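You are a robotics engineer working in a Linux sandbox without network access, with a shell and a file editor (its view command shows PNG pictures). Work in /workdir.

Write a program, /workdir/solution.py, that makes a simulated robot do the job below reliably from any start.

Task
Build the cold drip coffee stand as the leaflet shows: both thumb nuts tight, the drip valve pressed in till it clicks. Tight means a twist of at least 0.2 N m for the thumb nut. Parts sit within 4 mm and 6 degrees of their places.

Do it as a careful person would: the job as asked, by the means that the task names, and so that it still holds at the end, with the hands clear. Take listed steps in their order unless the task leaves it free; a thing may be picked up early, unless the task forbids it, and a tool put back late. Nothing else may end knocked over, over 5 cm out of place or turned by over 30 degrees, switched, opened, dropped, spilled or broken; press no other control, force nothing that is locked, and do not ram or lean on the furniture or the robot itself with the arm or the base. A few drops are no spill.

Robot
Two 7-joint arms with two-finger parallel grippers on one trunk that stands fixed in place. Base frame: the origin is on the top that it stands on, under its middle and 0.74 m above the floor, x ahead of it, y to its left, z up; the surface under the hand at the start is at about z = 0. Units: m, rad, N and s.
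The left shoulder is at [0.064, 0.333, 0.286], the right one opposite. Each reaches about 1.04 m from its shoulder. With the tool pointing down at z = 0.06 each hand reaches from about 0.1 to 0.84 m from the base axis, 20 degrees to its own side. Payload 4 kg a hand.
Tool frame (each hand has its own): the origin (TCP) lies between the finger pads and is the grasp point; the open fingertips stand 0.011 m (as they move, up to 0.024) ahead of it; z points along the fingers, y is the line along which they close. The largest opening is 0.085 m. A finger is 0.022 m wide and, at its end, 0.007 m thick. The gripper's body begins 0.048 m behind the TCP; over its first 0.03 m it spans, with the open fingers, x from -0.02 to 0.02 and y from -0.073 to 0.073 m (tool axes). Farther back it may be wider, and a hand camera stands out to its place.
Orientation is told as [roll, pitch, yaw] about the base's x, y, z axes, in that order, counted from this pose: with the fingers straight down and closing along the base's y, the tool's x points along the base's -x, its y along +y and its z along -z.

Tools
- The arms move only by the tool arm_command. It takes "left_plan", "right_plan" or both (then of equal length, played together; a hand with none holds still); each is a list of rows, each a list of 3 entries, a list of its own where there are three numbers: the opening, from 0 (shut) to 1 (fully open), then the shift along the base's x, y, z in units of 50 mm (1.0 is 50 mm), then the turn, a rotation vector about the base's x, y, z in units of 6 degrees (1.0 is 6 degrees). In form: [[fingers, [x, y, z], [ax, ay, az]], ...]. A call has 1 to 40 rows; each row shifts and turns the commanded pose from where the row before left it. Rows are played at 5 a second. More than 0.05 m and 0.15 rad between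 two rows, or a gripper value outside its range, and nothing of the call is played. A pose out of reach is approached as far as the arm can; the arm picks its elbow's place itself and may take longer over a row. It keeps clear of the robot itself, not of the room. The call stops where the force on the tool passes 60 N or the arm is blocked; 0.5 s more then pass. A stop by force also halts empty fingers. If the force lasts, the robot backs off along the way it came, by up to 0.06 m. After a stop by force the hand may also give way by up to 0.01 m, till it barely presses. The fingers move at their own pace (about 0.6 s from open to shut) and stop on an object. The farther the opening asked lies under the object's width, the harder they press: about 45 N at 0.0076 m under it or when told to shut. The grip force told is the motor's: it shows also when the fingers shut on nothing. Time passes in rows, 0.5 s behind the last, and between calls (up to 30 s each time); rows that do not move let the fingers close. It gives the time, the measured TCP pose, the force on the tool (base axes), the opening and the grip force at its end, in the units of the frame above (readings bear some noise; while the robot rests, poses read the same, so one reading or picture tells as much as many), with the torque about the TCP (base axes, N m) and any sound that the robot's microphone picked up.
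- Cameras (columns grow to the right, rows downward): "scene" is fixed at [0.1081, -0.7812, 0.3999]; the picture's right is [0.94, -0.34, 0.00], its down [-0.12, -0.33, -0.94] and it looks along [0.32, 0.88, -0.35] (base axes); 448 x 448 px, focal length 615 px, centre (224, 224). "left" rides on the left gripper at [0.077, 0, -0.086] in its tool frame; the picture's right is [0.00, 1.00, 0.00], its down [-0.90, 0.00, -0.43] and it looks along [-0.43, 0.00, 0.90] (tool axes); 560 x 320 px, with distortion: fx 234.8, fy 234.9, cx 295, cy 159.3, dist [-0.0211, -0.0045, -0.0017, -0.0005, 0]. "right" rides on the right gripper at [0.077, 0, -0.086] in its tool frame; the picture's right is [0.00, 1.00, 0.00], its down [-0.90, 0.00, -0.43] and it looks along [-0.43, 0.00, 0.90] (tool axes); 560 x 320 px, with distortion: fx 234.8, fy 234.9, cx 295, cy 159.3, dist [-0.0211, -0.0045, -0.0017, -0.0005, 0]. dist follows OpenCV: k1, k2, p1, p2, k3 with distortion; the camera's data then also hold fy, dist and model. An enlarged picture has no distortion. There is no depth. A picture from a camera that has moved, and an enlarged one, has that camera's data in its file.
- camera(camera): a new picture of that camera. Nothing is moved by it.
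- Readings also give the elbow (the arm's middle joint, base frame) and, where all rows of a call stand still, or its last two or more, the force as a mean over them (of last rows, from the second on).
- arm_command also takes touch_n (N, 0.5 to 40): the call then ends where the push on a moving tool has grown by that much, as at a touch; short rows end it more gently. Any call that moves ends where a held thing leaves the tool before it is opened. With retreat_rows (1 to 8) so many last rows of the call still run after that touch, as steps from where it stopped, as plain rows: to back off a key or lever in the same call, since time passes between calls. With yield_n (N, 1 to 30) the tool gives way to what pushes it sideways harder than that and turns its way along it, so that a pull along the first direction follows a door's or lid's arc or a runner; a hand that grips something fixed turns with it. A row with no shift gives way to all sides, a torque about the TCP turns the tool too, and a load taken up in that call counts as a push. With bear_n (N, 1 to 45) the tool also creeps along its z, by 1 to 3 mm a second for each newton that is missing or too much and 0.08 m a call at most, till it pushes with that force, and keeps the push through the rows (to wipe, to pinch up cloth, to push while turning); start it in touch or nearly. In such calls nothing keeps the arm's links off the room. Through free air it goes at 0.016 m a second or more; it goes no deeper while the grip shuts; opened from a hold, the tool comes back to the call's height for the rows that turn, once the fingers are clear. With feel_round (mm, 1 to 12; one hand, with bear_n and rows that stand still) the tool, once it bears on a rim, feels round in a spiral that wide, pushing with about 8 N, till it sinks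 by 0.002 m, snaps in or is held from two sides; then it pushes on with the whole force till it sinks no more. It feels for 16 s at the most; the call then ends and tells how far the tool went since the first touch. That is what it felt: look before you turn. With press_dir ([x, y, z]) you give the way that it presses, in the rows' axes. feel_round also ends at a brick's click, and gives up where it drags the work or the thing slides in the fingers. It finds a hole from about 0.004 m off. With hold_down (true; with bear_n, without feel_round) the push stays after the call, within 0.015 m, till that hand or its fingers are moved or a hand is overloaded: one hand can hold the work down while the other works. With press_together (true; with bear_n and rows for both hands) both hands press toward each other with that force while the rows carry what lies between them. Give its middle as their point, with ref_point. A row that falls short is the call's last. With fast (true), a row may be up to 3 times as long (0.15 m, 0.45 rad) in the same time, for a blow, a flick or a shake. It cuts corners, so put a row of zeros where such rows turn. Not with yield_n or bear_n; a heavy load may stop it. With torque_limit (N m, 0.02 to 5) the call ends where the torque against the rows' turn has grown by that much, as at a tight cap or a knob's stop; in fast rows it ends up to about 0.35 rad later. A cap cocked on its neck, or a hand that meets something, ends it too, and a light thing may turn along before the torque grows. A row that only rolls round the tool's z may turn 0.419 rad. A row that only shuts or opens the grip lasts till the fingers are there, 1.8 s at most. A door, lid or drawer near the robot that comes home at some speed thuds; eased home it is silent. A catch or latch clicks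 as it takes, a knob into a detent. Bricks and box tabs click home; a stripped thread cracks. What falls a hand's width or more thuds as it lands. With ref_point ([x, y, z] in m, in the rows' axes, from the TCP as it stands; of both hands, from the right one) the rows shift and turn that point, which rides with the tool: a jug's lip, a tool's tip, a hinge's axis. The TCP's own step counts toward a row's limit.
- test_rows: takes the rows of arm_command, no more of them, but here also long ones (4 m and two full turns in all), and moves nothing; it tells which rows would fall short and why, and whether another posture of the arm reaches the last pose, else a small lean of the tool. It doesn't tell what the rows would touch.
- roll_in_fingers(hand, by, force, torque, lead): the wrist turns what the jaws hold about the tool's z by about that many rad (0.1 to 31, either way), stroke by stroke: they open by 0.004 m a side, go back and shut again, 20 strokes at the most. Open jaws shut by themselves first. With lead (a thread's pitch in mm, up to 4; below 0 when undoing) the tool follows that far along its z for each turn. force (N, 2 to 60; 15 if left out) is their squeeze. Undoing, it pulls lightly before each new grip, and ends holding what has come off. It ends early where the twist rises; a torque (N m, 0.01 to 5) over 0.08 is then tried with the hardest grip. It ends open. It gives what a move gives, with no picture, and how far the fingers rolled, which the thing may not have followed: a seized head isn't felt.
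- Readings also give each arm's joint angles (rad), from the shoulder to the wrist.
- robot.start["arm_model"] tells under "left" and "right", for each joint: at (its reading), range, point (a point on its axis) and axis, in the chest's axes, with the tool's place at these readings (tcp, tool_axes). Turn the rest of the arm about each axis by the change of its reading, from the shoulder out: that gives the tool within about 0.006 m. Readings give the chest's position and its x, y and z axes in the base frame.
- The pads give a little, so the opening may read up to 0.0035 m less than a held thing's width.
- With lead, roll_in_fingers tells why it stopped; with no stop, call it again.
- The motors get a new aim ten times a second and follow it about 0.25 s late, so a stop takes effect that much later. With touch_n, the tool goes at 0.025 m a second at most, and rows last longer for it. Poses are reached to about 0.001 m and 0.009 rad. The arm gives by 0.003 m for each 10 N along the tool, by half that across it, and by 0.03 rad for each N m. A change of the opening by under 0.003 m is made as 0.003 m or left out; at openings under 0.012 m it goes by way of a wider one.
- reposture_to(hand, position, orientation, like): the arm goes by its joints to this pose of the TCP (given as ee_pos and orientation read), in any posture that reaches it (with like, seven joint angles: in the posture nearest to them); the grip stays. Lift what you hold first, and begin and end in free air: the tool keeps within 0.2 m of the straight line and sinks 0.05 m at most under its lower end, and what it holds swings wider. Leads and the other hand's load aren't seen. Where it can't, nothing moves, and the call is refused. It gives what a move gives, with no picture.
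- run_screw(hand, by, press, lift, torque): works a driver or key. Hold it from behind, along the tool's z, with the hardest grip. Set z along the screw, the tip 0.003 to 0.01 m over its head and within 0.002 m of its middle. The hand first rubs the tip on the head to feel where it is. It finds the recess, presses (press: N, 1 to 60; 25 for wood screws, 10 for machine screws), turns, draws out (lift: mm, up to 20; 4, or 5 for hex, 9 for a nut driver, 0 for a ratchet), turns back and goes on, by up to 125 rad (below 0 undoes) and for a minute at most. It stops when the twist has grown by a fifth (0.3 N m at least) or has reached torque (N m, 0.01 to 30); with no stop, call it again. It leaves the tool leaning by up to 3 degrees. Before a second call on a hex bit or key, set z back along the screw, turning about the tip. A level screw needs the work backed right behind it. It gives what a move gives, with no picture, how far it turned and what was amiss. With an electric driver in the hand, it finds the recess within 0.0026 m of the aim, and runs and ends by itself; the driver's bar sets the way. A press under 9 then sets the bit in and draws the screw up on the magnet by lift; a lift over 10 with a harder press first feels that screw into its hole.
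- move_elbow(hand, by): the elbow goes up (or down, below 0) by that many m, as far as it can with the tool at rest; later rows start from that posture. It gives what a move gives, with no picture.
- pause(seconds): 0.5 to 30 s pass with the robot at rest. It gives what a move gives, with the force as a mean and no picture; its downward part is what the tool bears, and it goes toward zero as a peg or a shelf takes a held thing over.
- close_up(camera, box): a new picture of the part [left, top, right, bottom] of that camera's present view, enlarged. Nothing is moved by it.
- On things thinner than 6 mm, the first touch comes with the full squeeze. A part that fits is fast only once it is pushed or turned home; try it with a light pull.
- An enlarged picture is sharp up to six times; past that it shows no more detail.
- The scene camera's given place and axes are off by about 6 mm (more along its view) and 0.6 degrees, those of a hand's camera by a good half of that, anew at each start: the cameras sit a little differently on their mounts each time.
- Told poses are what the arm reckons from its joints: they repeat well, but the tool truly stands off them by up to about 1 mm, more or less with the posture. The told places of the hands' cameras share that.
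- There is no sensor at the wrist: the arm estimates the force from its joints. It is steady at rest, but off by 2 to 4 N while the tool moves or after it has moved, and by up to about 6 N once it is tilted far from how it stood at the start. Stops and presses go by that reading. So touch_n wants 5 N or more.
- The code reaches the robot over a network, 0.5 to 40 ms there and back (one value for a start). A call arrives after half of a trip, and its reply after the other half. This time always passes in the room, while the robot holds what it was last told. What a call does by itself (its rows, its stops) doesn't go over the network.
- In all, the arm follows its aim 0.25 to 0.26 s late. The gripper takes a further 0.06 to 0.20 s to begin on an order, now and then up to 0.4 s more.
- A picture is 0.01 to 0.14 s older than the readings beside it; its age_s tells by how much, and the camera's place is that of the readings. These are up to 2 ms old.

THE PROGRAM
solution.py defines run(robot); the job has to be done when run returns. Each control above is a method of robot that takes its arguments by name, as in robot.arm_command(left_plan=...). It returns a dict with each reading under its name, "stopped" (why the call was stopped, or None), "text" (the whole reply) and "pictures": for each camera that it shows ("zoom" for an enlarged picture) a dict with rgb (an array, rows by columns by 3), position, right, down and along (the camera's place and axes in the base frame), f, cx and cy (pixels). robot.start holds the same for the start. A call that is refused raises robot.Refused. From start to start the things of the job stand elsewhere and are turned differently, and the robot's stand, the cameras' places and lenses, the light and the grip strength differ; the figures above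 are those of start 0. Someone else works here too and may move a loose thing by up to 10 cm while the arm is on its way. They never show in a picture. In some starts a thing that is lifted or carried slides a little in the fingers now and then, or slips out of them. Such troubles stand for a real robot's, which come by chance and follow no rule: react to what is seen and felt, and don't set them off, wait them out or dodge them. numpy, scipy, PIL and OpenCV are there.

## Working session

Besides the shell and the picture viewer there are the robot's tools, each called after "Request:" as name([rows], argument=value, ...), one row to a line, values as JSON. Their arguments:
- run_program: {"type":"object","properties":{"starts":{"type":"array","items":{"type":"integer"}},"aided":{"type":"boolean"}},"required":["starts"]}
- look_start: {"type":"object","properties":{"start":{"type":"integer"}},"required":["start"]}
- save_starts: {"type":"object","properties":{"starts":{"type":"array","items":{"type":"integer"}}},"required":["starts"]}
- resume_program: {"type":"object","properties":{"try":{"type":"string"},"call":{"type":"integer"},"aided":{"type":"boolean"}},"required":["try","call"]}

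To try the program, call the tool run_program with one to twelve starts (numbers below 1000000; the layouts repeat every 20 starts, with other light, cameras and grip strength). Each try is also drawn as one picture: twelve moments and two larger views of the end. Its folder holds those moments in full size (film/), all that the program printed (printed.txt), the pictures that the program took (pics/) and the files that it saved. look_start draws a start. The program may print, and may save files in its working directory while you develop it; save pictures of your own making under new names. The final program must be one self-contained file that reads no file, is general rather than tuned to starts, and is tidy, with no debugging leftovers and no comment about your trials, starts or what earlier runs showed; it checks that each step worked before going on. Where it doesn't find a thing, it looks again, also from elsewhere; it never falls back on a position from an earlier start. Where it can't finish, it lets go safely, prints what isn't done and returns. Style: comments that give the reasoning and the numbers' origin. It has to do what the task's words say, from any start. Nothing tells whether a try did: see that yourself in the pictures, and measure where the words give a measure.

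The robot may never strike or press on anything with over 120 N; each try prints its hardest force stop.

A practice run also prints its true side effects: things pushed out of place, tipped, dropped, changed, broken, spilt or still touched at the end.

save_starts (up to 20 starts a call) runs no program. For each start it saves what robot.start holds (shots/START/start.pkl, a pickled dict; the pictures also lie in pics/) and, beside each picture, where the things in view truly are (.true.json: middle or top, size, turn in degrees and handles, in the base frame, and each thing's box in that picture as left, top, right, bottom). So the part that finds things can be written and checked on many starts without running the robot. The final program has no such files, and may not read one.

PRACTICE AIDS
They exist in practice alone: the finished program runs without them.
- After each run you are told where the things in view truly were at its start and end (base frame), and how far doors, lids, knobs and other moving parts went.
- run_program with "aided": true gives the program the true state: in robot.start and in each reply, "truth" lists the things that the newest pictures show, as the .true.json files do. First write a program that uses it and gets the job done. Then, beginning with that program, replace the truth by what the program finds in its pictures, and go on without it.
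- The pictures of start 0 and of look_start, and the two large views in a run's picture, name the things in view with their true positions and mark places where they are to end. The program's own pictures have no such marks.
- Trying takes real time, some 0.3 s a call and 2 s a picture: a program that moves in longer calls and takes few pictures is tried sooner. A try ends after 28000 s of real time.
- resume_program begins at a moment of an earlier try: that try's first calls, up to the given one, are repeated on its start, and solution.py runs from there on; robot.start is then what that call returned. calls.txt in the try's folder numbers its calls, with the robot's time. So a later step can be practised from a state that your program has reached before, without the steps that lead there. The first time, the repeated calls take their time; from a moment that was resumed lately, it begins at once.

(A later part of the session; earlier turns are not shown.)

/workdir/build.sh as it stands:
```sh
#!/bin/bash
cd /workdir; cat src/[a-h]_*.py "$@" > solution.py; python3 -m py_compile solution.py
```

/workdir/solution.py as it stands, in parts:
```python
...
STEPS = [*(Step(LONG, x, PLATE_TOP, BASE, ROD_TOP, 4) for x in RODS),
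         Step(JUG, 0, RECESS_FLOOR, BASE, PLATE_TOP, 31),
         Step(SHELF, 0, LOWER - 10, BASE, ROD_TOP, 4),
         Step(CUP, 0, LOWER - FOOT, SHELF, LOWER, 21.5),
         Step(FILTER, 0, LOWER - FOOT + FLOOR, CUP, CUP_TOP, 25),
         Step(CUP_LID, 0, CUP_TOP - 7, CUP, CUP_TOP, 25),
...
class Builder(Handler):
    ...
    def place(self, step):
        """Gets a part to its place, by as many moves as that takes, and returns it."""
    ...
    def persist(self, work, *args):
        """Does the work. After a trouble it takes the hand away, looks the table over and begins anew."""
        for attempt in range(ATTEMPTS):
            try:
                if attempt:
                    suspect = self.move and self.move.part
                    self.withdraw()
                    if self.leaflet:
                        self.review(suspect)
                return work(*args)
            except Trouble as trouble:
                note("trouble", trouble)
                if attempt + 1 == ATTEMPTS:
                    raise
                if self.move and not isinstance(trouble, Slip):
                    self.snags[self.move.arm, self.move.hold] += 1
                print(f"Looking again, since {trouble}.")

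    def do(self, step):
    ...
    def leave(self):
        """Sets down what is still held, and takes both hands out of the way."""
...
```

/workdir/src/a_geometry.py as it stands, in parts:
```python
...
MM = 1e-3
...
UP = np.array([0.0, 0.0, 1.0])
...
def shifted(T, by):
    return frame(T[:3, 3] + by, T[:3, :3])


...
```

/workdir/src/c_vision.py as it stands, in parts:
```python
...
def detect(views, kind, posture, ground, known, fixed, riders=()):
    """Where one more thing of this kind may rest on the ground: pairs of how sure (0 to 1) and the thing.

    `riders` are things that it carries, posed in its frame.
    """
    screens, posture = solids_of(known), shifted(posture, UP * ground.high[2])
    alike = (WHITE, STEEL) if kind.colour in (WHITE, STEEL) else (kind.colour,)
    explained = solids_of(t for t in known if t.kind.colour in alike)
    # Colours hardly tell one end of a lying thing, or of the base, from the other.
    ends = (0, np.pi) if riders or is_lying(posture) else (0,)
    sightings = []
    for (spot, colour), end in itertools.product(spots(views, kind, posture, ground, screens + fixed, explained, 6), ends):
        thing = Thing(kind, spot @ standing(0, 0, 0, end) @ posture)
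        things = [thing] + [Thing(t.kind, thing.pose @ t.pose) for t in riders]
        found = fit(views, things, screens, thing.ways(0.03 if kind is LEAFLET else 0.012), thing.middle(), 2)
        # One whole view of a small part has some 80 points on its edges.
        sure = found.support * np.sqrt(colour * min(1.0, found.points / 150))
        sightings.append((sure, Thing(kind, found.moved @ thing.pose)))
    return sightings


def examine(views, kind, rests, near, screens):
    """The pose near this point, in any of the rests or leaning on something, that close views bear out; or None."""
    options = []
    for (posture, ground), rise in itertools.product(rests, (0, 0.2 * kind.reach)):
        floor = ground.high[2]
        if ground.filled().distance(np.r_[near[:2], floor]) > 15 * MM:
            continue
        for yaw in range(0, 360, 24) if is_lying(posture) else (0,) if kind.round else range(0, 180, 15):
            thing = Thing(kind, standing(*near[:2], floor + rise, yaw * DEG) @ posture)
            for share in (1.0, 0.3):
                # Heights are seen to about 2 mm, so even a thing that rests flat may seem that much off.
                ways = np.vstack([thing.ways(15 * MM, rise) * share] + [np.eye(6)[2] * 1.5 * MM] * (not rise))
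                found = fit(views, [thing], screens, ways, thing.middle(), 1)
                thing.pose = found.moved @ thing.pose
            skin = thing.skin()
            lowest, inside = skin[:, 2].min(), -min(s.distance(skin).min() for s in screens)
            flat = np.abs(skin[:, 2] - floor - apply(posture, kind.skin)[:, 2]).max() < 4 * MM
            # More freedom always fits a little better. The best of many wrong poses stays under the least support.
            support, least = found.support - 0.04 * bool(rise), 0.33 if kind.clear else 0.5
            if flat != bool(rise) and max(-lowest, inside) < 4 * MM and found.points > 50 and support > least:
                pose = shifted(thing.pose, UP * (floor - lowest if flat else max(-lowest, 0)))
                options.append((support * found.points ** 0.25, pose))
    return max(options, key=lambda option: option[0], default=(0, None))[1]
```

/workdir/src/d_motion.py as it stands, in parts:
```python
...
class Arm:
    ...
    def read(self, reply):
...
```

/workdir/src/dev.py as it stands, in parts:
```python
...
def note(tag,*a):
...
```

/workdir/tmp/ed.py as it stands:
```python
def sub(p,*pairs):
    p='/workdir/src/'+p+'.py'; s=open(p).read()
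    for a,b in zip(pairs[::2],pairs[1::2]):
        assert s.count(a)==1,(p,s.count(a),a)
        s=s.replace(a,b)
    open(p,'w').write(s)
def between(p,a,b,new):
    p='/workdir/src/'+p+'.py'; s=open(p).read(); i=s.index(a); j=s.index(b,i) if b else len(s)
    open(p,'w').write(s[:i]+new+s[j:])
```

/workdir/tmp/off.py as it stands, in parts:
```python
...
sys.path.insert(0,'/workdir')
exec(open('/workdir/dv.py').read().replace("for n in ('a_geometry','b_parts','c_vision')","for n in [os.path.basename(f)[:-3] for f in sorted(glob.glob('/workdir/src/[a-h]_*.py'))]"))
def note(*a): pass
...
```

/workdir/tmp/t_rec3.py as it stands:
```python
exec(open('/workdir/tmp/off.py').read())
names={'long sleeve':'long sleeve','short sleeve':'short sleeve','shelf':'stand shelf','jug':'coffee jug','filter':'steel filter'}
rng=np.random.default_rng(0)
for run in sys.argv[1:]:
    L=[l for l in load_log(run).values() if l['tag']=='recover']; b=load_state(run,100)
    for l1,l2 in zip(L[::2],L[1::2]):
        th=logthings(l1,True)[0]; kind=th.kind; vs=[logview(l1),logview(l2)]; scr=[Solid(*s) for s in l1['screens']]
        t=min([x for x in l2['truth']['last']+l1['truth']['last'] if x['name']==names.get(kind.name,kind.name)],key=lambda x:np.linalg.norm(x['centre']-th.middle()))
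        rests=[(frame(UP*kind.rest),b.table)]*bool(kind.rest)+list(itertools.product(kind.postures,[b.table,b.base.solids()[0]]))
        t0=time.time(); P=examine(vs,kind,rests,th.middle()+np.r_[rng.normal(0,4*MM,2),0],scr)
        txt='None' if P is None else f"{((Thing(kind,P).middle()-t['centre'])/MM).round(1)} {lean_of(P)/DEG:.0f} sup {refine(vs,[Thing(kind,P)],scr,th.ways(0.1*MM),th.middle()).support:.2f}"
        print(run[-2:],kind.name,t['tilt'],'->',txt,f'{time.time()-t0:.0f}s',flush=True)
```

```bash
cd /workdir; cat > tmp/e1.py <<'EOF'
exec(open('/workdir/tmp/ed.py').read())
sub('c_vision','''max(-lowest, inside) < 4 * MM and found.points > 50 and support > least:
                pose = shifted(thing.pose, UP * (floor - lowest if flat else max(-lowest, 0)))
                options.append((support * found.points ** 0.25, pose))
''','''max(-lowest, inside) < 6 * MM and found.points > 50 and support > least:
                options.append((support * found.points ** 0.25, shifted(thing.pose, UP * (floor - lowest) * flat)))
''',
'''        sure = found.support * np.sqrt(colour * min(1.0, found.points / 150))
''','''        sure = found.support * (1.3 if kind.clear else 1) * np.sqrt(colour * min(1.0, found.points / 150))
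''',
'''        # One whole view of a small part has some 80 points on its edges.
''','''        # One whole view of a small part has some 80 points on its edges. Those of glass are fainter.
''')
EOF
python3 tmp/e1.py; python3 tmp/t_rec3.py 032_start68; echo None > tmp/resume.txt; ./build.sh src/dev.py; cat tmp/t_fall.py
```

```text
68 filter 0 -> [ 0.5 -1.2 -0.5] 0 sup 0.60 9s
68 drip valve 74 -> [ 0.8 -1.6  0.5] 74 sup 0.61 8s
68 grounds cup 0 -> [ 0.4 -1.5  0. ] 0 sup 0.67 11s
exec(open('/workdir/tmp/t_plan.py').read().split("if __name__")[0])
for seed in map(int,sys.argv[1:]):
  rng=np.random.default_rng(seed)
  for K in (LONG,SHORT,VALVE,TANK,CUP,JUG,FILTER,CUP_LID,NUT):
    for P in K.postures[0 if K is VALVE else 1:]:
        b=bench(20+seed%20); part=[t for t in b.loose if t.kind is K][0]
        while True:
            part.pose=standing(rng.uniform(0.15,0.55),rng.uniform(-0.35,0.4),0,rng.uniform(0,6.3))@P
            if gap_between(part.skin(),b.solids(part)+b.room+[a.foot() for a in b.arms])>0.012: break
        txt=f'{seed} {K.name} {lean_of(P)/DEG:.0f} at {part.middle()[:2].round(2)} gap {gap_between(part.skin(),b.solids(part),0.1)/MM:.0f}:'; t0=time.time()
        for _ in range(3):
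            m=b.plan_toward([part],[shifted(b.base.pose,UP*0.235)],True) if K is VALVE else b.plan_righting(part)
            if not m: txt+=' !!none'; break
            txt+=f' {m.arm.name[0]}{np.arctan2(m.hold.grip[0,2],-m.hold.grip[2,2])/DEG:.0f}({m.pick.merit:.2f},{m.put.merit:.2f})->{lean_of(m.goal)/DEG:.0f}'
            part.pose=m.goal
            if is_upright(part.pose): break
        print(txt,f'{time.time()-t0:.0f}s',flush=True)
```

```bash
cd /workdir; cat > src/z_run.py <<'EOF'


def run(robot):
    builder, to_do = Builder(robot), list(STEPS)
    try:
        builder.persist(builder.survey)
        while to_do:
            builder.do(to_do[0])
            del to_do[0]
        print("The stand is built: both thumb nuts are tight and the drip valve has clicked in.")
    except (Trouble, robot.Refused) as trouble:
        print(f"Stopped, since {trouble}. Not done: {', '.join(step.kind.name for step in to_do)}.")
    with contextlib.suppress(robot.Refused):
        builder.leave()
EOF
cat > final.sh <<'EOF'
#!/bin/bash
cd /workdir; cat src/0_head.txt src/[a-h]_*.py src/z_run.py | grep -v '^ *note(' > solution.py; python3 -m py_compile solution.py; grep -n 'note\b' solution.py; wc solution.py
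EOF
chmod +x final.sh; cat > src/0_head.txt <<'EOF'
"""Builds the cold drip coffee stand in the leaflet's order.

The hand cameras are calibrated on the base and then find every part by its colour and its edges.
Each part is taken with the hand and hold that leave most room, measured again in the fingers, lined
up with its place in a close picture and lowered until it bears. With the hand empty, two more
pictures must show it in its place. The thumb nuts are run down to a torque, and the valve is
pressed until the microphone hears it click. After any trouble the hand withdraws, the table is
looked over for what has fallen or been moved, and the step begins anew.
"""

EOF
cat > tmp/e1.py <<'EOF'
exec(open('/workdir/tmp/ed.py').read())
sub('h_job','''            except Trouble as trouble:
                note("trouble"''','''            except (Trouble, self.robot.Refused) as trouble:
                note("trouble"''')
EOF
python3 tmp/e1.py; ./final.sh; ./build.sh src/dev.py
```

```text
  2159  13630 106640 solution.py
```

Request:
run_program(starts=[69,70,71,72,73,74,75,76,78,79,85,97], aided=true)

```text
start 69: the program ran to its end; ended at 2044 s after 820 calls; force stops 0; side effects: none; picture: runs/033_start69/film.png
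truly, at the start (base frame, m): stand base middle [0.42, 0.06, 0.132], turned -144.0 degrees; long sleeve middle [0.537, 0.38, 0.07], turned -87.0 degrees; short sleeve middle [0.543, 0.28, 0.053], turned -87.0 degrees; stand shelf middle [0.351, 0.29, 0.017], turned -72.0 degrees; long sleeve middle [0.54, 0.33, 0.07], turned -87.0 degrees; short sleeve middle [0.545, 0.23, 0.053], turned -87.0 degrees; stand shelf middle [0.436, 0.318, 0.017], turned -72.0 degrees; coffee jug middle [0.485, -0.16, 0.046], turned -47.0 degrees; grounds cup middle [0.284, -0.103, 0.034], turned -71.0 degrees; water tank middle [0.385, -0.232, 0.051], turned 39.0 degrees; steel filter middle [0.262, 0.105, 0.023], turned 158.0 degrees; cup lid middle [0.409, -0.332, 0.008], turned -69.0 degrees; tank lid middle [0.178, -0.191, 0.008], turned -136.0 degrees; thumb nut middle [0.188, 0.149, 0.007], turned -134.0 degrees; thumb nut middle [0.419, 0.441, 0.007], turned 85.0 degrees; drip valve middle [0.388, -0.109, 0.066], turned -72.0 degrees
truly, at the end (base frame, m): stand base middle [0.42, 0.06, 0.132], turned -144.0 degrees; long sleeve middle [0.477, 0.101, 0.082], turned -115.0 degrees; short sleeve middle [0.476, 0.102, 0.194], turned -90.0 degrees; stand shelf middle [0.42, 0.061, 0.242], turned 36.0 degrees; long sleeve middle [0.363, 0.02, 0.082], turned -122.0 degrees; short sleeve middle [0.363, 0.019, 0.194], turned -110.0 degrees; stand shelf middle [0.42, 0.06, 0.147], turned -144.0 degrees; coffee jug middle [0.42, 0.061, 0.062], turned -21.0 degrees; grounds cup middle [0.42, 0.059, 0.17], turned 15.0 degrees; water tank middle [0.421, 0.061, 0.281], turned 65.0 degrees; cup lid middle [0.42, 0.059, 0.204], turned -33.0 degrees; tank lid middle [0.421, 0.06, 0.332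], turned -99.0 degrees; thumb nut middle [0.363, 0.019, 0.254], turned -64.0 degrees; thumb nut middle [0.477, 0.101, 0.254], turned 56.0 degrees; drip valve middle [0.421, 0.061, 0.296], turned -153.0 degrees
edge 0.802
0 1 2 3 4 Looking again, since the filter is not where it was.
5 6 7 8 9 10 11 12 13 14

start 70: the program ran to its end; ended at 1994 s after 821 calls; force stops 0; side effects: none; picture: runs/033_start70/film.png
truly, at the start (base frame, m): stand base middle [0.26, 0.069, 0.132], turned -111.0 degrees; long sleeve middle [0.487, 0.419, 0.07], turned -83.0 degrees; short sleeve middle [0.499, 0.32, 0.053], turned -83.0 degrees; stand shelf middle [0.206, 0.318, 0.017], turned -79.0 degrees; long sleeve middle [0.493, 0.369, 0.07], turned -83.0 degrees; short sleeve middle [0.505, 0.27, 0.053], turned -83.0 degrees; stand shelf middle [0.295, 0.335, 0.017], turned -79.0 degrees; coffee jug middle [0.239, -0.174, 0.046], turned 114.0 degrees; grounds cup middle [0.449, -0.317, 0.034], turned -93.0 degrees; water tank middle [0.418, 0.089, 0.051], turned -138.0 degrees; steel filter middle [0.498, 0.065, 0.023], turned -90.0 degrees; cup lid middle [0.555, -0.27, 0.008], turned 28.0 degrees; tank lid middle [0.344, -0.132, 0.008], turned -67.0 degrees; thumb nut middle [0.453, 0.506, 0.007], turned 166.0 degrees; thumb nut middle [0.57, 0.303, 0.007], turned 13.0 degrees; drip valve middle [0.483, -0.116, 0.066], turned -80.0 degrees
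truly, at the end (base frame, m): stand base middle [0.26, 0.069, 0.132], turned -111.0 degrees; long sleeve middle [0.286, 0.134, 0.082], turned -135.0 degrees; short sleeve middle [0.235, 0.003, 0.194], turned -120.0 degrees; stand shelf middle [0.26, 0.07, 0.242], turned 69.0 degrees; long sleeve middle [0.235, 0.003, 0.082], turned -144.0 degrees; short sleeve middle [0.286, 0.134, 0.194], turned 77.0 degrees; stand shelf middle [0.26, 0.069, 0.147], turned 68.0 degrees; coffee jug middle [0.261, 0.068, 0.062], turned -76.0 degrees; grounds cup middle [0.261, 0.07, 0.17], turned -24.0 degrees; water tank middle [0.261, 0.07, 0.281], turned -77.0 degrees; steel filter middle [0.261, 0.07, 0.178], turned -40.0 degrees; cup lid middle [0.261, 0.07, 0.204], turned 86.0 degrees; tank lid middle [0.261, 0.069, 0.332], turned 31.0 degrees; thumb nut middle [0.286, 0.134, 0.254], turned 150.0 degrees; thumb nut middle [0.235, 0.004, 0.254], turned -93.0 degrees; drip valve middle [0.261, 0.07, 0.296], turned 76.0 degrees
edge 0.805
0 1 2 3 4 5 6 7 8   SLID shelf 6.67
9 10 Looking again, since the thumb nut is not where it was.
11 12 13 14

start 71: the program ran to its end; ended at 2306 s after 954 calls; force stops 0; side effects: none; picture: runs/033_start71/film.png
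truly, at the start (base frame, m): stand base middle [0.203, 0.153, 0.132], turned -135.0 degrees; long sleeve middle [0.434, 0.447, 0.07], turned -93.0 degrees; short sleeve middle [0.429, 0.347, 0.053], turned -93.0 degrees; stand shelf middle [0.255, 0.392, 0.017], turned -87.0 degrees; long sleeve middle [0.431, 0.397, 0.07], turned -93.0 degrees; short sleeve middle [0.427, 0.297, 0.053], turned -93.0 degrees; stand shelf middle [0.345, 0.397, 0.017], turned -87.0 degrees; coffee jug middle [0.405, 0.104, 0.046], turned -76.0 degrees; grounds cup middle [0.251, -0.323, 0.034], turned 94.0 degrees; water tank middle [0.366, -0.147, 0.051], turned 160.0 degrees; steel filter middle [0.451, 0.197, 0.023], turned -61.0 degrees; tank lid middle [0.394, -0.007, 0.008], turned 22.0 degrees; thumb nut middle [0.136, 0.435, 0.007], turned 22.0 degrees; thumb nut middle [0.23, 0.534, 0.007], turned -124.0 degrees; drip valve middle [0.462, -0.1, 0.066], turned -101.0 degrees; peg holder middle [0.43, 0.372, 0.015], turned -93.0 degrees
truly, at the end (base frame, m): stand base middle [0.204, 0.153, 0.132], turned -135.0 degrees; long sleeve middle [0.154, 0.104, 0.082], turned -7.0 degrees; short sleeve middle [0.154, 0.103, 0.194], turned 12.0 degrees; stand shelf middle [0.203, 0.153, 0.242], turned -135.0 degrees; long sleeve middle [0.253, 0.202, 0.082], turned -168.0 degrees; short sleeve middle [0.253, 0.202, 0.194], turned 62.0 degrees; stand shelf middle [0.203, 0.152, 0.147], turned -135.0 degrees; coffee jug middle [0.203, 0.154, 0.062], turned -20.0 degrees; grounds cup middle [0.203, 0.153, 0.17], turned 57.0 degrees; water tank middle [0.203, 0.152, 0.281], turned -151.0 degrees; steel filter middle [0.203, 0.153, 0.178], turned -35.0 degrees; cup lid middle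 [0.204, 0.153, 0.204], turned -140.0 degrees; tank lid middle [0.203, 0.152, 0.332], turned 61.0 degrees; thumb nut middle [0.253, 0.202, 0.254], turned 16.0 degrees; thumb nut middle [0.154, 0.103, 0.254], turned -159.0 degrees; drip valve middle [0.203, 0.152, 0.296], turned 6.0 degrees
edge 0.750
0 1 Looking again, since the jug has slipped in the fingers.
2 3 Looking again, since the grounds cup is not where it was.
4 5 Looking again, since the cup lid has slipped in the fingers.
6 7 8 9 10 11 12 13 14

start 72: the program ran to its end; ended at 1922 s after 743 calls; force stops 0; side effects: none; picture: runs/033_start72/film.png
truly, at the start (base frame, m): stand base middle [0.287, 0.087, 0.132], turned 91.0 degrees; long sleeve middle [0.436, 0.362, 0.07], turned -87.0 degrees; short sleeve middle [0.442, 0.262, 0.053], turned -87.0 degrees; stand shelf middle [0.244, 0.409, 0.017], turned -87.0 degrees; long sleeve middle [0.439, 0.312, 0.07], turned -87.0 degrees; short sleeve middle [0.445, 0.212, 0.053], turned -87.0 degrees; stand shelf middle [0.334, 0.414, 0.017], turned -87.0 degrees; coffee jug middle [0.428, 0.062, 0.046], turned -107.0 degrees; grounds cup middle [0.176, -0.201, 0.034], turned -34.0 degrees; water tank middle [0.113, 0.077, 0.051], turned -76.0 degrees; steel filter middle [0.285, -0.214, 0.023], turned -90.0 degrees; cup lid middle [0.337, -0.099, 0.008], turned -160.0 degrees; tank lid middle [0.258, -0.301, 0.008], turned 175.0 degrees; thumb nut middle [0.214, 0.251, 0.007], turned 162.0 degrees; drip valve middle [0.433, -0.03, 0.066], turned -56.0 degrees; valve holder middle [0.431, -0.03, 0.016], turned -56.0 degrees
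truly, at the end (base frame, m): stand base middle [0.287, 0.087, 0.132], turned 90.0 degrees; long sleeve middle [0.287, 0.016, 0.082], turned -167.0 degrees; short sleeve middle [0.286, 0.156, 0.194], turned 64.0 degrees; stand shelf middle [0.287, 0.086, 0.242], turned 90.0 degrees; long sleeve middle [0.286, 0.156, 0.082], turned 79.0 degrees; short sleeve middle [0.287, 0.016, 0.194], turned 44.0 degrees; stand shelf middle [0.287, 0.086, 0.147], turned 91.0 degrees; coffee jug middle [0.287, 0.086, 0.062], turned 14.0 degrees; grounds cup middle [0.287, 0.085, 0.17], turned 56.0 degrees; water tank middle [0.286, 0.086, 0.281], turned 13.0 degrees; cup lid middle [0.287, 0.086, 0.204], turned -54.0 degrees; tank lid middle [0.286, 0.086, 0.332], turned -84.0 degrees; thumb nut middle [0.287, 0.017, 0.254], turned 154.0 degrees; thumb nut middle [0.286, 0.157, 0.254], turned -131.0 degrees; drip valve middle [0.286, 0.086, 0.296], turned -95.0 degrees; yellow lid middle [0.25, -0.728, 0.02], turned -90.0 degrees
edge 0.700
0 1 2 3 4 5 6 7 8 9 10 11   SLID water tank 3.87
12 13 14

start 73: the program ran to its end; ended at 1943 s after 792 calls; force stops 0; side effects: none; picture: runs/033_start73/film.png
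truly, at the start (base frame, m): stand base middle [0.329, 0.079, 0.132], turned 82.0 degrees; long sleeve middle [0.492, 0.357, 0.07], turned -89.0 degrees; short sleeve middle [0.493, 0.257, 0.053], turned -89.0 degrees; stand shelf middle [0.23, 0.34, 0.017], turned -87.0 degrees; long sleeve middle [0.493, 0.307, 0.07], turned -89.0 degrees; short sleeve middle [0.494, 0.207, 0.053], turned -89.0 degrees; stand shelf middle [0.32, 0.345, 0.017], turned -87.0 degrees; coffee jug middle [0.41, 0.241, 0.046], turned -69.0 degrees; grounds cup middle [0.148, -0.138, 0.034], turned 126.0 degrees; water tank middle [0.156, 0.112, 0.051], turned 151.0 degrees; steel filter middle [0.443, -0.028, 0.023], turned -168.0 degrees; cup lid middle [0.253, -0.176, 0.008], turned -77.0 degrees; tank lid middle [0.446, -0.33, 0.008], turned 170.0 degrees; thumb nut middle [0.256, 0.485, 0.007], turned 5.0 degrees; thumb nut middle [0.566, 0.316, 0.007], turned -92.0 degrees; drip valve middle [0.496, 0.048, 0.066], turned -84.0 degrees
truly, at the end (base frame, m): stand base middle [0.329, 0.079, 0.132], turned 82.0 degrees; long sleeve middle [0.339, 0.148, 0.082], turned -118.0 degrees; short sleeve middle [0.339, 0.149, 0.194], turned -97.0 degrees; stand shelf middle [0.33, 0.079, 0.147], turned -98.0 degrees; long sleeve middle [0.319, 0.01, 0.082], turned 23.0 degrees; short sleeve middle [0.319, 0.01, 0.194], turned -106.0 degrees; stand shelf middle [0.329, 0.079, 0.242], turned -98.0 degrees; coffee jug middle [0.33, 0.079, 0.062], turned -77.0 degrees; grounds cup middle [0.33, 0.079, 0.17], turned -153.0 degrees; water tank middle [0.328, 0.079, 0.281], turned -117.0 degrees; steel filter middle [0.331, 0.079, 0.178], turned -158.0 degrees; cup lid middle [0.33,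 0.079, 0.204], turned 5.0 degrees; tank lid middle [0.328, 0.079, 0.332], turned -129.0 degrees; thumb nut middle [0.319, 0.01, 0.254], turned -90.0 degrees; thumb nut middle [0.339, 0.149, 0.254], turned -77.0 degrees; drip valve middle [0.328, 0.079, 0.296], turned -32.0 degrees
edge 0.800
0 1 2 3 4 5 6 7 8 9 10 11 12 13 14

start 74: the program ran to its end; ended at 1887 s after 772 calls; force stops 0; side effects: none; picture: runs/033_start74/film.png
truly, at the start (base frame, m): stand base middle [0.145, 0.044, 0.132], turned 97.0 degrees; long sleeve middle [0.481, 0.429, 0.07], turned -94.0 degrees; short sleeve middle [0.475, 0.329, 0.053], turned -94.0 degrees; stand shelf middle [0.23, 0.267, 0.017], turned -116.0 degrees; long sleeve middle [0.478, 0.379, 0.07], turned -94.0 degrees; short sleeve middle [0.472, 0.279, 0.053], turned -94.0 degrees; stand shelf middle [0.31, 0.227, 0.017], turned -116.0 degrees; coffee jug middle [0.36, 0.056, 0.046], turned 19.0 degrees; grounds cup middle [0.182, -0.133, 0.034], turned -167.0 degrees; water tank middle [0.466, -0.264, 0.051], turned -172.0 degrees; steel filter middle [0.448, 0.039, 0.023], turned -107.0 degrees; cup lid middle [0.429, -0.374, 0.008], turned 120.0 degrees; tank lid middle [0.182, -0.374, 0.008], turned 5.0 degrees; thumb nut middle [0.446, 0.501, 0.007], turned 12.0 degrees; thumb nut middle [0.293, 0.449, 0.007], turned -72.0 degrees; drip valve middle [0.328, -0.156, 0.066], turned -79.0 degrees
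truly, at the end (base frame, m): stand base middle [0.145, 0.045, 0.132], turned 97.0 degrees; long sleeve middle [0.137, 0.114, 0.082], turned -176.0 degrees; short sleeve middle [0.153, -0.025, 0.194], turned 23.0 degrees; stand shelf middle [0.145, 0.045, 0.147], turned 97.0 degrees; long sleeve middle [0.153, -0.025, 0.082], turned -169.0 degrees; short sleeve middle [0.136, 0.114, 0.194], turned 34.0 degrees; stand shelf middle [0.145, 0.045, 0.242], turned -83.0 degrees; coffee jug middle [0.144, 0.045, 0.062], turned -25.0 degrees; grounds cup middle [0.145, 0.044, 0.17], turned -71.0 degrees; water tank middle [0.145, 0.046, 0.281], turned -104.0 degrees; steel filter middle [0.145, 0.044, 0.178], turned -21.0 degrees; cup lid middle [0.145, 0.044, 0.204], turned -133.0 degrees; tank lid middle [0.146, 0.046, 0.332], turned 11.0 degrees; thumb nut middle [0.137, 0.114, 0.254], turned 34.0 degrees; thumb nut middle [0.153, -0.025, 0.254], turned 9.0 degrees; drip valve middle [0.145, 0.046, 0.296], turned 178.0 degrees
edge 0.752
0 1 2 3 4 5 6 7 8 9 10 11 12 13 14

start 75: the program ran to its end; ended at 1955 s after 816 calls; force stops 0; side effects: none; picture: runs/033_start75/film.png
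truly, at the start (base frame, m): stand base middle [0.346, 0.001, 0.132], turned -78.0 degrees; long sleeve middle [0.516, 0.321, 0.07], turned -104.0 degrees; short sleeve middle [0.492, 0.223, 0.053], turned -104.0 degrees; stand shelf middle [0.196, 0.264, 0.017], turned -90.0 degrees; long sleeve middle [0.504, 0.272, 0.07], turned -104.0 degrees; short sleeve middle [0.481, 0.175, 0.053], turned -104.0 degrees; stand shelf middle [0.286, 0.264, 0.017], turned -90.0 degrees; coffee jug middle [0.474, 0.029, 0.046], turned 28.0 degrees; grounds cup middle [0.34, -0.176, 0.034], turned -146.0 degrees; water tank middle [0.317, -0.344, 0.051], turned 65.0 degrees; steel filter middle [0.202, 0.023, 0.023], turned -149.0 degrees; cup lid middle [0.5, -0.439, 0.008], turned 119.0 degrees; tank lid middle [0.528, -0.257, 0.008], turned 172.0 degrees; thumb nut middle [0.414, 0.54, 0.007], turned 95.0 degrees; thumb nut middle [0.33, 0.407, 0.007], turned 20.0 degrees; drip valve middle [0.49, -0.125, 0.066], turned -71.0 degrees
truly, at the end (base frame, m): stand base middle [0.345, 0.001, 0.132], turned -78.0 degrees; long sleeve middle [0.36, -0.068, 0.082], turned 58.0 degrees; short sleeve middle [0.36, -0.068, 0.194], turned -122.0 degrees; stand shelf middle [0.345, 0.001, 0.147], turned -78.0 degrees; long sleeve middle [0.331, 0.069, 0.082], turned 58.0 degrees; short sleeve middle [0.331, 0.069, 0.194], turned 59.0 degrees; stand shelf middle [0.346, 0.001, 0.242], turned 102.0 degrees; coffee jug middle [0.345, 0.001, 0.062], turned 160.0 degrees; grounds cup middle [0.345, 0.0, 0.17], turned -44.0 degrees; water tank middle [0.345, 0.0, 0.281], turned -102.0 degrees; cup lid middle [0.345, 0.001, 0.204], turned -159.0 degrees; tank lid middle [0.345, 0.0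, 0.332], turned -136.0 degrees; thumb nut middle [0.331, 0.069, 0.254], turned 173.0 degrees; thumb nut middle [0.36, -0.068, 0.254], turned 28.0 degrees; drip valve middle [0.345, 0.0, 0.296], turned 21.0 degrees; yellow lid middle [0.35, -0.828, 0.02], turned -90.0 degrees
edge 0.807
0 1 2 3 Looking again, since the grounds cup is not where it was.
4 5 6 7 8 9 10 11 12 13 14

start 76: the program ran to its end; ended at 1924 s after 797 calls; force stops 0; side effects: none; picture: runs/033_start76/film.png
truly, at the start (base frame, m): stand base middle [0.329, -0.045, 0.132], turned 16.0 degrees; long sleeve middle [0.478, 0.273, 0.07], turned -83.0 degrees; short sleeve middle [0.49, 0.173, 0.053], turned -83.0 degrees; stand shelf middle [0.201, 0.184, 0.017], turned -69.0 degrees; long sleeve middle [0.484, 0.223, 0.07], turned -83.0 degrees; short sleeve middle [0.496, 0.124, 0.053], turned -83.0 degrees; stand shelf middle [0.285, 0.217, 0.017], turned -69.0 degrees; coffee jug middle [0.445, -0.408, 0.046], turned -74.0 degrees; grounds cup middle [0.316, -0.405, 0.034], turned 26.0 degrees; water tank middle [0.281, -0.275, 0.051], turned 111.0 degrees; steel filter middle [0.214, -0.193, 0.023], turned -178.0 degrees; cup lid middle [0.383, -0.534, 0.008], turned -165.0 degrees; tank lid middle [0.527, -0.272, 0.008], turned -177.0 degrees; thumb nut middle [0.393, 0.31, 0.007], turned -167.0 degrees; thumb nut middle [0.562, 0.248, 0.007], turned -43.0 degrees; drip valve middle [0.426, -0.239, 0.066], turned -127.0 degrees
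truly, at the end (base frame, m): stand base middle [0.329, -0.045, 0.132], turned 16.0 degrees; long sleeve middle [0.396, -0.025, 0.082], turned -87.0 degrees; short sleeve middle [0.261, -0.065, 0.194], turned 26.0 degrees; stand shelf middle [0.329, -0.045, 0.147], turned -164.0 degrees; long sleeve middle [0.261, -0.064, 0.082], turned -116.0 degrees; short sleeve middle [0.396, -0.025, 0.194], turned 92.0 degrees; stand shelf middle [0.329, -0.045, 0.242], turned -164.0 degrees; coffee jug middle [0.328, -0.044, 0.062], turned -47.0 degrees; grounds cup middle [0.33, -0.044, 0.17], turned -144.0 degrees; water tank middle [0.328, -0.045, 0.281], turned 23.0 degrees; tank lid middle [0.328, -0.045, 0.332], turned -132.0 degrees; thumb nut middle [0.261, -0.064, 0.254], turned 163.0 degrees; thumb nut middle [0.396, -0.026, 0.254], turned -81.0 degrees; drip valve middle [0.328, -0.045, 0.296], turned 68.0 degrees
edge 0.805
0 1 2 3 4 5 6 7 8 9 10 11 Looking again, since the water tank is not where it was.
12 13 14

start 78: the program ran to its end; ended at 1824 s after 743 calls; force stops 0; side effects: none; picture: runs/033_start78/film.png
truly, at the start (base frame, m): stand base middle [0.356, 0.035, 0.132], turned -99.0 degrees; long sleeve middle [0.477, 0.361, 0.07], turned -89.0 degrees; short sleeve middle [0.48, 0.261, 0.053], turned -89.0 degrees; stand shelf middle [0.271, 0.294, 0.017], turned -74.0 degrees; long sleeve middle [0.478, 0.311, 0.07], turned -89.0 degrees; short sleeve middle [0.481, 0.211, 0.053], turned -89.0 degrees; stand shelf middle [0.357, 0.318, 0.017], turned -74.0 degrees; coffee jug middle [0.212, 0.14, 0.046], turned 96.0 degrees; grounds cup middle [0.39, -0.48, 0.034], turned 103.0 degrees; water tank middle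 [0.509, -0.007, 0.051], turned -29.0 degrees; steel filter middle [0.288, -0.137, 0.023], turned 177.0 degrees; cup lid middle [0.179, -0.362, 0.008], turned 126.0 degrees; tank lid middle [0.453, -0.264, 0.008], turned 166.0 degrees; thumb nut middle [0.502, 0.135, 0.007], turned -53.0 degrees; thumb nut middle [0.553, 0.305, 0.007], turned -111.0 degrees; drip valve middle [0.404, -0.17, 0.066], turned -87.0 degrees
truly, at the end (base frame, m): stand base middle [0.356, 0.035, 0.132], turned -100.0 degrees; long sleeve middle [0.368, 0.105, 0.082], turned -108.0 degrees; short sleeve middle [0.368, 0.105, 0.194], turned -97.0 degrees; stand shelf middle [0.356, 0.036, 0.147], turned 80.0 degrees; long sleeve middle [0.344, -0.033, 0.082], turned 14.0 degrees; short sleeve middle [0.343, -0.034, 0.194], turned 22.0 degrees; stand shelf middle [0.356, 0.035, 0.242], turned 80.0 degrees; coffee jug middle [0.356, 0.035, 0.062], turned -124.0 degrees; grounds cup middle [0.357, 0.036, 0.17], turned -176.0 degrees; water tank middle [0.356, 0.035, 0.281], turned -39.0 degrees; cup lid middle [0.357, 0.036, 0.204], turned 136.0 degrees; tank lid middle [0.357, 0.035, 0.332], turned -154.0 degrees; thumb nut middle [0.367, 0.104, 0.254], turned -50.0 degrees; thumb nut middle [0.344, -0.034, 0.254], turned 172.0 degrees; drip valve middle [0.356, 0.035, 0.296], turned 102.0 degrees
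edge 0.805
0 1 2 3 4 5 6 7 8 9 10 11 12 13 14

start 79: the program ran to its end; ended at 2622 s after 1079 calls; force stops 0; side effects: none; picture: runs/033_start79/film.png
truly, at the start (base frame, m): stand base middle [0.387, 0.137, 0.132], turned -166.0 degrees; long sleeve middle [0.49, 0.434, 0.07], turned -93.0 degrees; short sleeve middle [0.484, 0.334, 0.053], turned -93.0 degrees; stand shelf middle [0.214, 0.389, 0.017], turned -100.0 degrees; long sleeve middle [0.487, 0.384, 0.07], turned -93.0 degrees; short sleeve middle [0.481, 0.284, 0.053], turned -93.0 degrees; stand shelf middle [0.302, 0.373, 0.017], turned -100.0 degrees; coffee jug middle [0.335, -0.121, 0.046], turned -11.0 degrees; grounds cup middle [0.119, -0.02, 0.034], turned 132.0 degrees; water tank middle [0.26, -0.297, 0.051], turned -14.0 degrees; steel filter middle [0.534, -0.274, 0.023], turned -23.0 degrees; cup lid middle [0.453, -0.166, 0.008], turned -61.0 degrees; tank lid middle [0.413, -0.01, 0.008], turned -63.0 degrees; thumb nut middle [0.565, 0.443, 0.007], turned 39.0 degrees; drip valve middle [0.5, -0.047, 0.066], turned -90.0 degrees; valve holder middle [0.499, -0.046, 0.016], turned -90.0 degrees
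truly, at the end (base frame, m): stand base middle [0.388, 0.137, 0.132], turned -166.0 degrees; long sleeve middle [0.455, 0.155, 0.082], turned 23.0 degrees; short sleeve middle [0.455, 0.154, 0.194], turned 41.0 degrees; stand shelf middle [0.387, 0.137, 0.242], turned 14.0 degrees; long sleeve middle [0.319, 0.12, 0.082], turned -128.0 degrees; short sleeve middle [0.319, 0.12, 0.194], turned -121.0 degrees; stand shelf middle [0.388, 0.138, 0.147], turned 14.0 degrees; coffee jug middle [0.388, 0.138, 0.062], turned 153.0 degrees; grounds cup middle [0.388, 0.138, 0.17], turned -21.0 degrees; water tank middle [0.388, 0.138, 0.281], turned -96.0 degrees; steel filter middle [0.389, 0.139, 0.178], turned -60.0 degrees; cup lid middle [0.388, 0.139, 0.204], turned -98.0 degrees; tank lid middle [0.388, 0.138, 0.332], turned -58.0 degrees; thumb nut middle [0.32, 0.12, 0.254], turned -41.0 degrees; thumb nut middle [0.456, 0.154, 0.254], turned 12.0 degrees; drip valve middle [0.388, 0.138, 0.296], turned -126.0 degrees
edge 0.805
  SLID long sleeve 3.19
0 1 2 3 Looking again, since the grounds cup is not where it was.
4 5 6 7 8   SLID shelf 3.51
9 Looking whether it has fallen into its place, since the thumb nut has slipped in the fingers.
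Looking again, since the thumb nut does not show in its place.
Looking whether it has fallen into its place, since the thumb nut has slipped in the fingers.
Looking again, since the thumb nut does not show in its place.
10 11 Looking whether it has fallen into its place, since the water tank has slipped in the fingers.
Looking again, since the water tank does not show in its place.
12 13 14

start 85: the program ran to its end; ended at 1500 s after 678 calls; force stops 0; side effects: ct valve is still touched; picture: runs/033_start85/film.png
truly, at the start (base frame, m): stand base middle [0.317, 0.018, 0.132], turned -27.0 degrees; long sleeve middle [0.395, 0.315, 0.07], turned -88.0 degrees; short sleeve middle [0.398, 0.215, 0.053], turned -88.0 degrees; stand shelf middle [0.161, 0.312, 0.017], turned -98.0 degrees; long sleeve middle [0.396, 0.265, 0.07], turned -88.0 degrees; short sleeve middle [0.399, 0.166, 0.053], turned -88.0 degrees; stand shelf middle [0.25, 0.3, 0.017], turned -98.0 degrees; coffee jug middle [0.127, -0.015, 0.046], turned -104.0 degrees; grounds cup middle [0.215, -0.342, 0.034], turned 70.0 degrees; steel filter middle [0.323, -0.28, 0.023], turned -143.0 degrees; cup lid middle [0.047, -0.214, 0.008], turned -171.0 degrees; tank lid middle [0.465, -0.346, 0.008], turned -36.0 degrees; thumb nut middle [0.497, 0.34, 0.007], turned -50.0 degrees; thumb nut middle [0.526, 0.398, 0.007], turned -7.0 degrees; drip valve middle [0.383, -0.149, 0.066], turned -101.0 degrees; valve holder middle [0.382, -0.148, 0.016], turned -101.0 degrees
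truly, at the end (base frame, m): stand base middle [0.317, 0.018, 0.132], turned -27.0 degrees; long sleeve middle [0.254, 0.05, 0.082], turned -105.0 degrees; short sleeve middle [0.254, 0.05, 0.195], turned 55.0 degrees; stand shelf middle [0.161, 0.312, 0.017], turned -98.0 degrees; long sleeve middle [0.379, -0.013, 0.082], turned -165.0 degrees; short sleeve middle [0.38, -0.013, 0.195], turned -99.0 degrees; stand shelf middle [0.316, 0.019, 0.147], turned 153.0 degrees; coffee jug middle [0.317, 0.018, 0.062], turned -17.0 degrees; grounds cup middle [0.316, 0.019, 0.17], turned 167.0 degrees; water tank middle [0.188, -0.155, 0.051], turned 169.0 degrees; steel filter middle [0.315, 0.018, 0.179], turned -18.0 degrees; cup lid middle [0.316, 0.018, 0.205], turned -31.0 degrees; tank lid middle [0.465, -0.346, 0.008], turned -36.0 degrees; thumb nut middle [0.497, 0.34, 0.007], turned -50.0 degrees; thumb nut middle [0.526, 0.398, 0.007], turned -7.0 degrees; drip valve middle [0.369, -0.659, 0.339], turned -144.0 degrees
edge 0.700
0 1 Looking again, since the jug has slipped in the fingers.
2   SLID shelf 11.49
  RETRY shelf 7.07
  RETRY shelf 7.03
  RETRY shelf 121.30
  RETRY shelf 6.47
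  SLID shelf 6.98
3 4 5 6 7 Looking whether it has fallen into its place, since the short sleeve has slipped in the fingers.
Looking again, since the short sleeve does not show in its place.
8   SLID drip valve 10.71
Looking again, since the drip valve does not come to rest on the table.
Looking again, since no hand finds room to fit the shelf.
Looking again, since no hand finds room to fit the shelf.
Looking again, since no hand finds room to fit the shelf.
Looking again, since no hand finds room to fit the shelf.
Looking again, since no hand finds room to fit the shelf.
Looking again, since no hand finds room to fit the shelf.
ENDED Trouble('no hand finds room to fit the shelf')

start 97: the program ran to its end; ended at 1902 s after 793 calls; force stops 0; side effects: none; picture: runs/033_start97/film.png
truly, at the start (base frame, m): stand base middle [0.166, 0.006, 0.132], turned 101.0 degrees; long sleeve middle [0.495, 0.273, 0.07], turned -96.0 degrees; short sleeve middle [0.485, 0.174, 0.053], turned -96.0 degrees; stand shelf middle [0.241, 0.312, 0.017], turned -104.0 degrees; long sleeve middle [0.49, 0.224, 0.07], turned -96.0 degrees; short sleeve middle [0.479, 0.124, 0.053], turned -96.0 degrees; stand shelf middle [0.329, 0.291, 0.017], turned -104.0 degrees; coffee jug middle [0.446, 0.029, 0.046], turned 92.0 degrees; grounds cup middle [0.342, -0.245, 0.034], turned 22.0 degrees; water tank middle [0.344, -0.385, 0.051], turned -52.0 degrees; steel filter middle [0.178, -0.154, 0.023], turned 92.0 degrees; cup lid middle [0.486, -0.265, 0.008], turned -59.0 degrees; tank lid middle [0.231, -0.281, 0.008], turned -67.0 degrees; thumb nut middle [0.378, 0.487, 0.007], turned 89.0 degrees; thumb nut middle [0.202, 0.464, 0.007], turned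 110.0 degrees; drip valve middle [0.374, -0.155, 0.066], turned -86.0 degrees
truly, at the end (base frame, m): stand base middle [0.172, 0.005, 0.132], turned 104.0 degrees; long sleeve middle [0.155, 0.072, 0.082], turned -152.0 degrees; short sleeve middle [0.19, -0.063, 0.194], turned 60.0 degrees; stand shelf middle [0.173, 0.005, 0.242], turned -76.0 degrees; long sleeve middle [0.19, -0.063, 0.082], turned -131.0 degrees; short sleeve middle [0.155, 0.072, 0.194], turned 56.0 degrees; stand shelf middle [0.173, 0.005, 0.147], turned 104.0 degrees; coffee jug middle [0.171, 0.005, 0.062], turned -114.0 degrees; grounds cup middle [0.173, 0.006, 0.17], turned 137.0 degrees; water tank middle [0.173, 0.005, 0.281], turned 57.0 degrees; cup lid middle [0.173, 0.006, 0.204], turned 25.0 degrees; tank lid middle [0.173, 0.005, 0.332], turned 38.0 degrees; thumb nut middle [0.155, 0.073, 0.254], turned 158.0 degrees; thumb nut middle [0.19, -0.063, 0.254], turned 172.0 degrees; drip valve middle [0.173, 0.005, 0.296], turned 79.0 degrees
edge 0.740
0 1 2 3 4 5 6 7   SLID short sleeve 16.34
  RETRY short sleeve 65.69
  RETRY short sleeve 72.75
  RETRY short sleeve 109.68
  RETRY short sleeve 72.14
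8 9 10 11 12 13 14
```

```bash
cd /workdir; grep -v "TEXT\|posture\|elbow\|repost\|settle\|there\|detect" runs/033_start85/notes.txt | sed -n '/state 3 /,/state 4 /p' | cut -c1-170 | head -120
```

```text
== state 3 at call 222
[222] STEP shelf True right 10.00 0.17
  #43 locate shelf: sup 0.70 n 224 shift [-0.28 -1.33  0.  ] turn [0.   0.   0.35] 
  lower 129.67 False [   0.11    0.09 -130.14] [ 0.1 -0.4  0.4]
  #44 locate shelf: sup 0.75 n 176 shift [-0.15 -0.01  0.  ] turn [ 0.    0.   -0.05] 
  grip 56.00 [-0.1 -1.   0.3]
  #45 held shelf: sup 0.83 n 160 shift [ 0.44 -0.06 -0.64] turn [-0.   -0.04 -0.  ] 
  #46 held shelf: sup 0.76 n 177 shift [ 1.05  0.01 -2.75] turn [0.   4.61 0.01] 
  SLID shelf 11.49
  #47 locate base+: sup 0.79 n 196 shift [ 0.54 -0.11 -0.31] turn [ 0.   -0.01  0.11] 
  #48 locate base: sup 0.78 n 168 shift [ 0.49  0.37 -0.26] turn [ 0.03  0.1  -0.04] 
  #49 held shelf: sup 0.76 n 177 shift [-0.03 -0.04 -0.06] turn [-0.   -0.09 -0.  ] 
  #50 locate base: sup 0.79 n 72 shift [-0.39 -0.16 -0.16] turn [0.02 0.06 0.1 ] 
  lower 10.39 False [  0.14  -0.05 -10.64] [ 0.1 -1.5  1. ]
  lower 111.39 False [   0.44    0.35 -108.45] [-1.1 -0.7  5. ]
  lower 13.19 True [0.34 0.35 2.84] [-0.6 -0.7  2.6]
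  #52 held shelf: sup 0.75 n 139 shift [-0.12  0.01 -0.04] turn [-0.   -0.13 -0.  ] 
  seat 7.07 [0.35 0.59]
  RETRY shelf 7.07
  #53 held shelf: sup 0.76 n 177 shift [ 0.1  -0.02  0.02] turn [-0.   -0.16 -0.  ] 
  #54 locate base: sup 0.76 n 67 shift [-0.5   0.02 -0.02] turn [ 0.01  0.03 -0.01] 
  lower 10.02 False [ -0.01  -0.42 -10.37] [ 1.7 -0.1  1. ]
  lower 111.69 True [   0.79   -0.52 -108.85] [-0.2 -1.4  0.4]
  lower 3.19 True [ 0.79 -0.62  0.  ] [-0.8 -1.   0.5]
  #56 held shelf: sup 0.75 n 135 shift [-0.07 -0.02 -0.06] turn [-0.   -0.08 -0.  ] 
  seat 7.03 [ 0.71 -0.39]
  RETRY shelf 7.03
  #57 held shelf: sup 0.74 n 177 shift [-0.04 -0.03 -0.01] turn [-0.   -0.13 -0.  ] 
  #58 locate base: sup 0.84 n 70 shift [-0.33 -0.21  0.2 ] turn [ 0.04  0.02 -0.06] 
  lower 9.78 True [ 0.19  0.47 -4.79] [ 0.  -0.6  0.5]
  lower 5.08 True [0.29 0.57 0.  ] [ 0.  -0.8 -1.2]
  #60 held shelf: sup 0.76 n 177 shift [-0.06 -0.    0.05] turn [ 0.   -0.35 -0.  ] 
  seat 121.30 [0.3  0.65]
  RETRY shelf 121.30
  #61 held shelf: sup 0.74 n 177 shift [-0.06 -0.04 -0.02] turn [ 0.   -0.27 -0.  ] 
  #62 locate base: sup 0.81 n 66 shift [-0.12 -0.08  0.09] turn [ 0.09  0.01 -0.01] 
  lower 9.90 False [ -0.1   -0.56 -10.11] [ 1.2 -0.3  0.4]
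  lower 111.90 True [   0.2     0.74 -109.41] [ 1.3 -1.1 -1.5]
  lower 2.70 True [0.1  0.74 0.  ] [-1.5 -1.3 -0.6]
  #64 held shelf: sup 0.75 n 134 shift [-0.11  0.01 -0.05] turn [-0.   -0.17 -0.  ] 
  seat 6.47 [0.02 1.09]
  RETRY shelf 6.47
  #65 held shelf: sup 0.74 n 177 shift [ 0.05 -0.02  0.04] turn [-0.   -0.22 -0.  ] 
  #66 locate base: sup 0.81 n 69 shift [0.11 0.15 0.19] turn [ 0.07  0.01 -0.05] 
  lower 9.89 True [ 0.24 -0.24 -5.94] [ 0.3 -0.7  0.5]
  lower 4.09 False [ 0.44 -0.64 -0.5 ] [ 1.2 -3.   6.5]
  lower 115.52 True [   1.04   -1.44 -109.01] [-0.3 -2.1  0.8]
  lower 2.92 True [ 1.04 -1.44  0.  ] [-0.2 -1.4  1.4]
  #68 held shelf: sup 0.76 n 142 shift [0.31 0.02 0.13] turn [ 0.    3.72 -0.01] 
  SLID shelf 6.98
  seat 5.51 [ 0.34 -1.24]
  #69 inspect stand+: sup 0.72 n 982 shift [ 1.09 -0.19  0.21] turn [ 0.1  -0.01  0.1 ] views 2
  #71 inspect shelf: sup 0.71 n 478 shift [-0.3   0.7  -0.47] turn [0. 0. 0.] views 2
== state 4 at call 304
```

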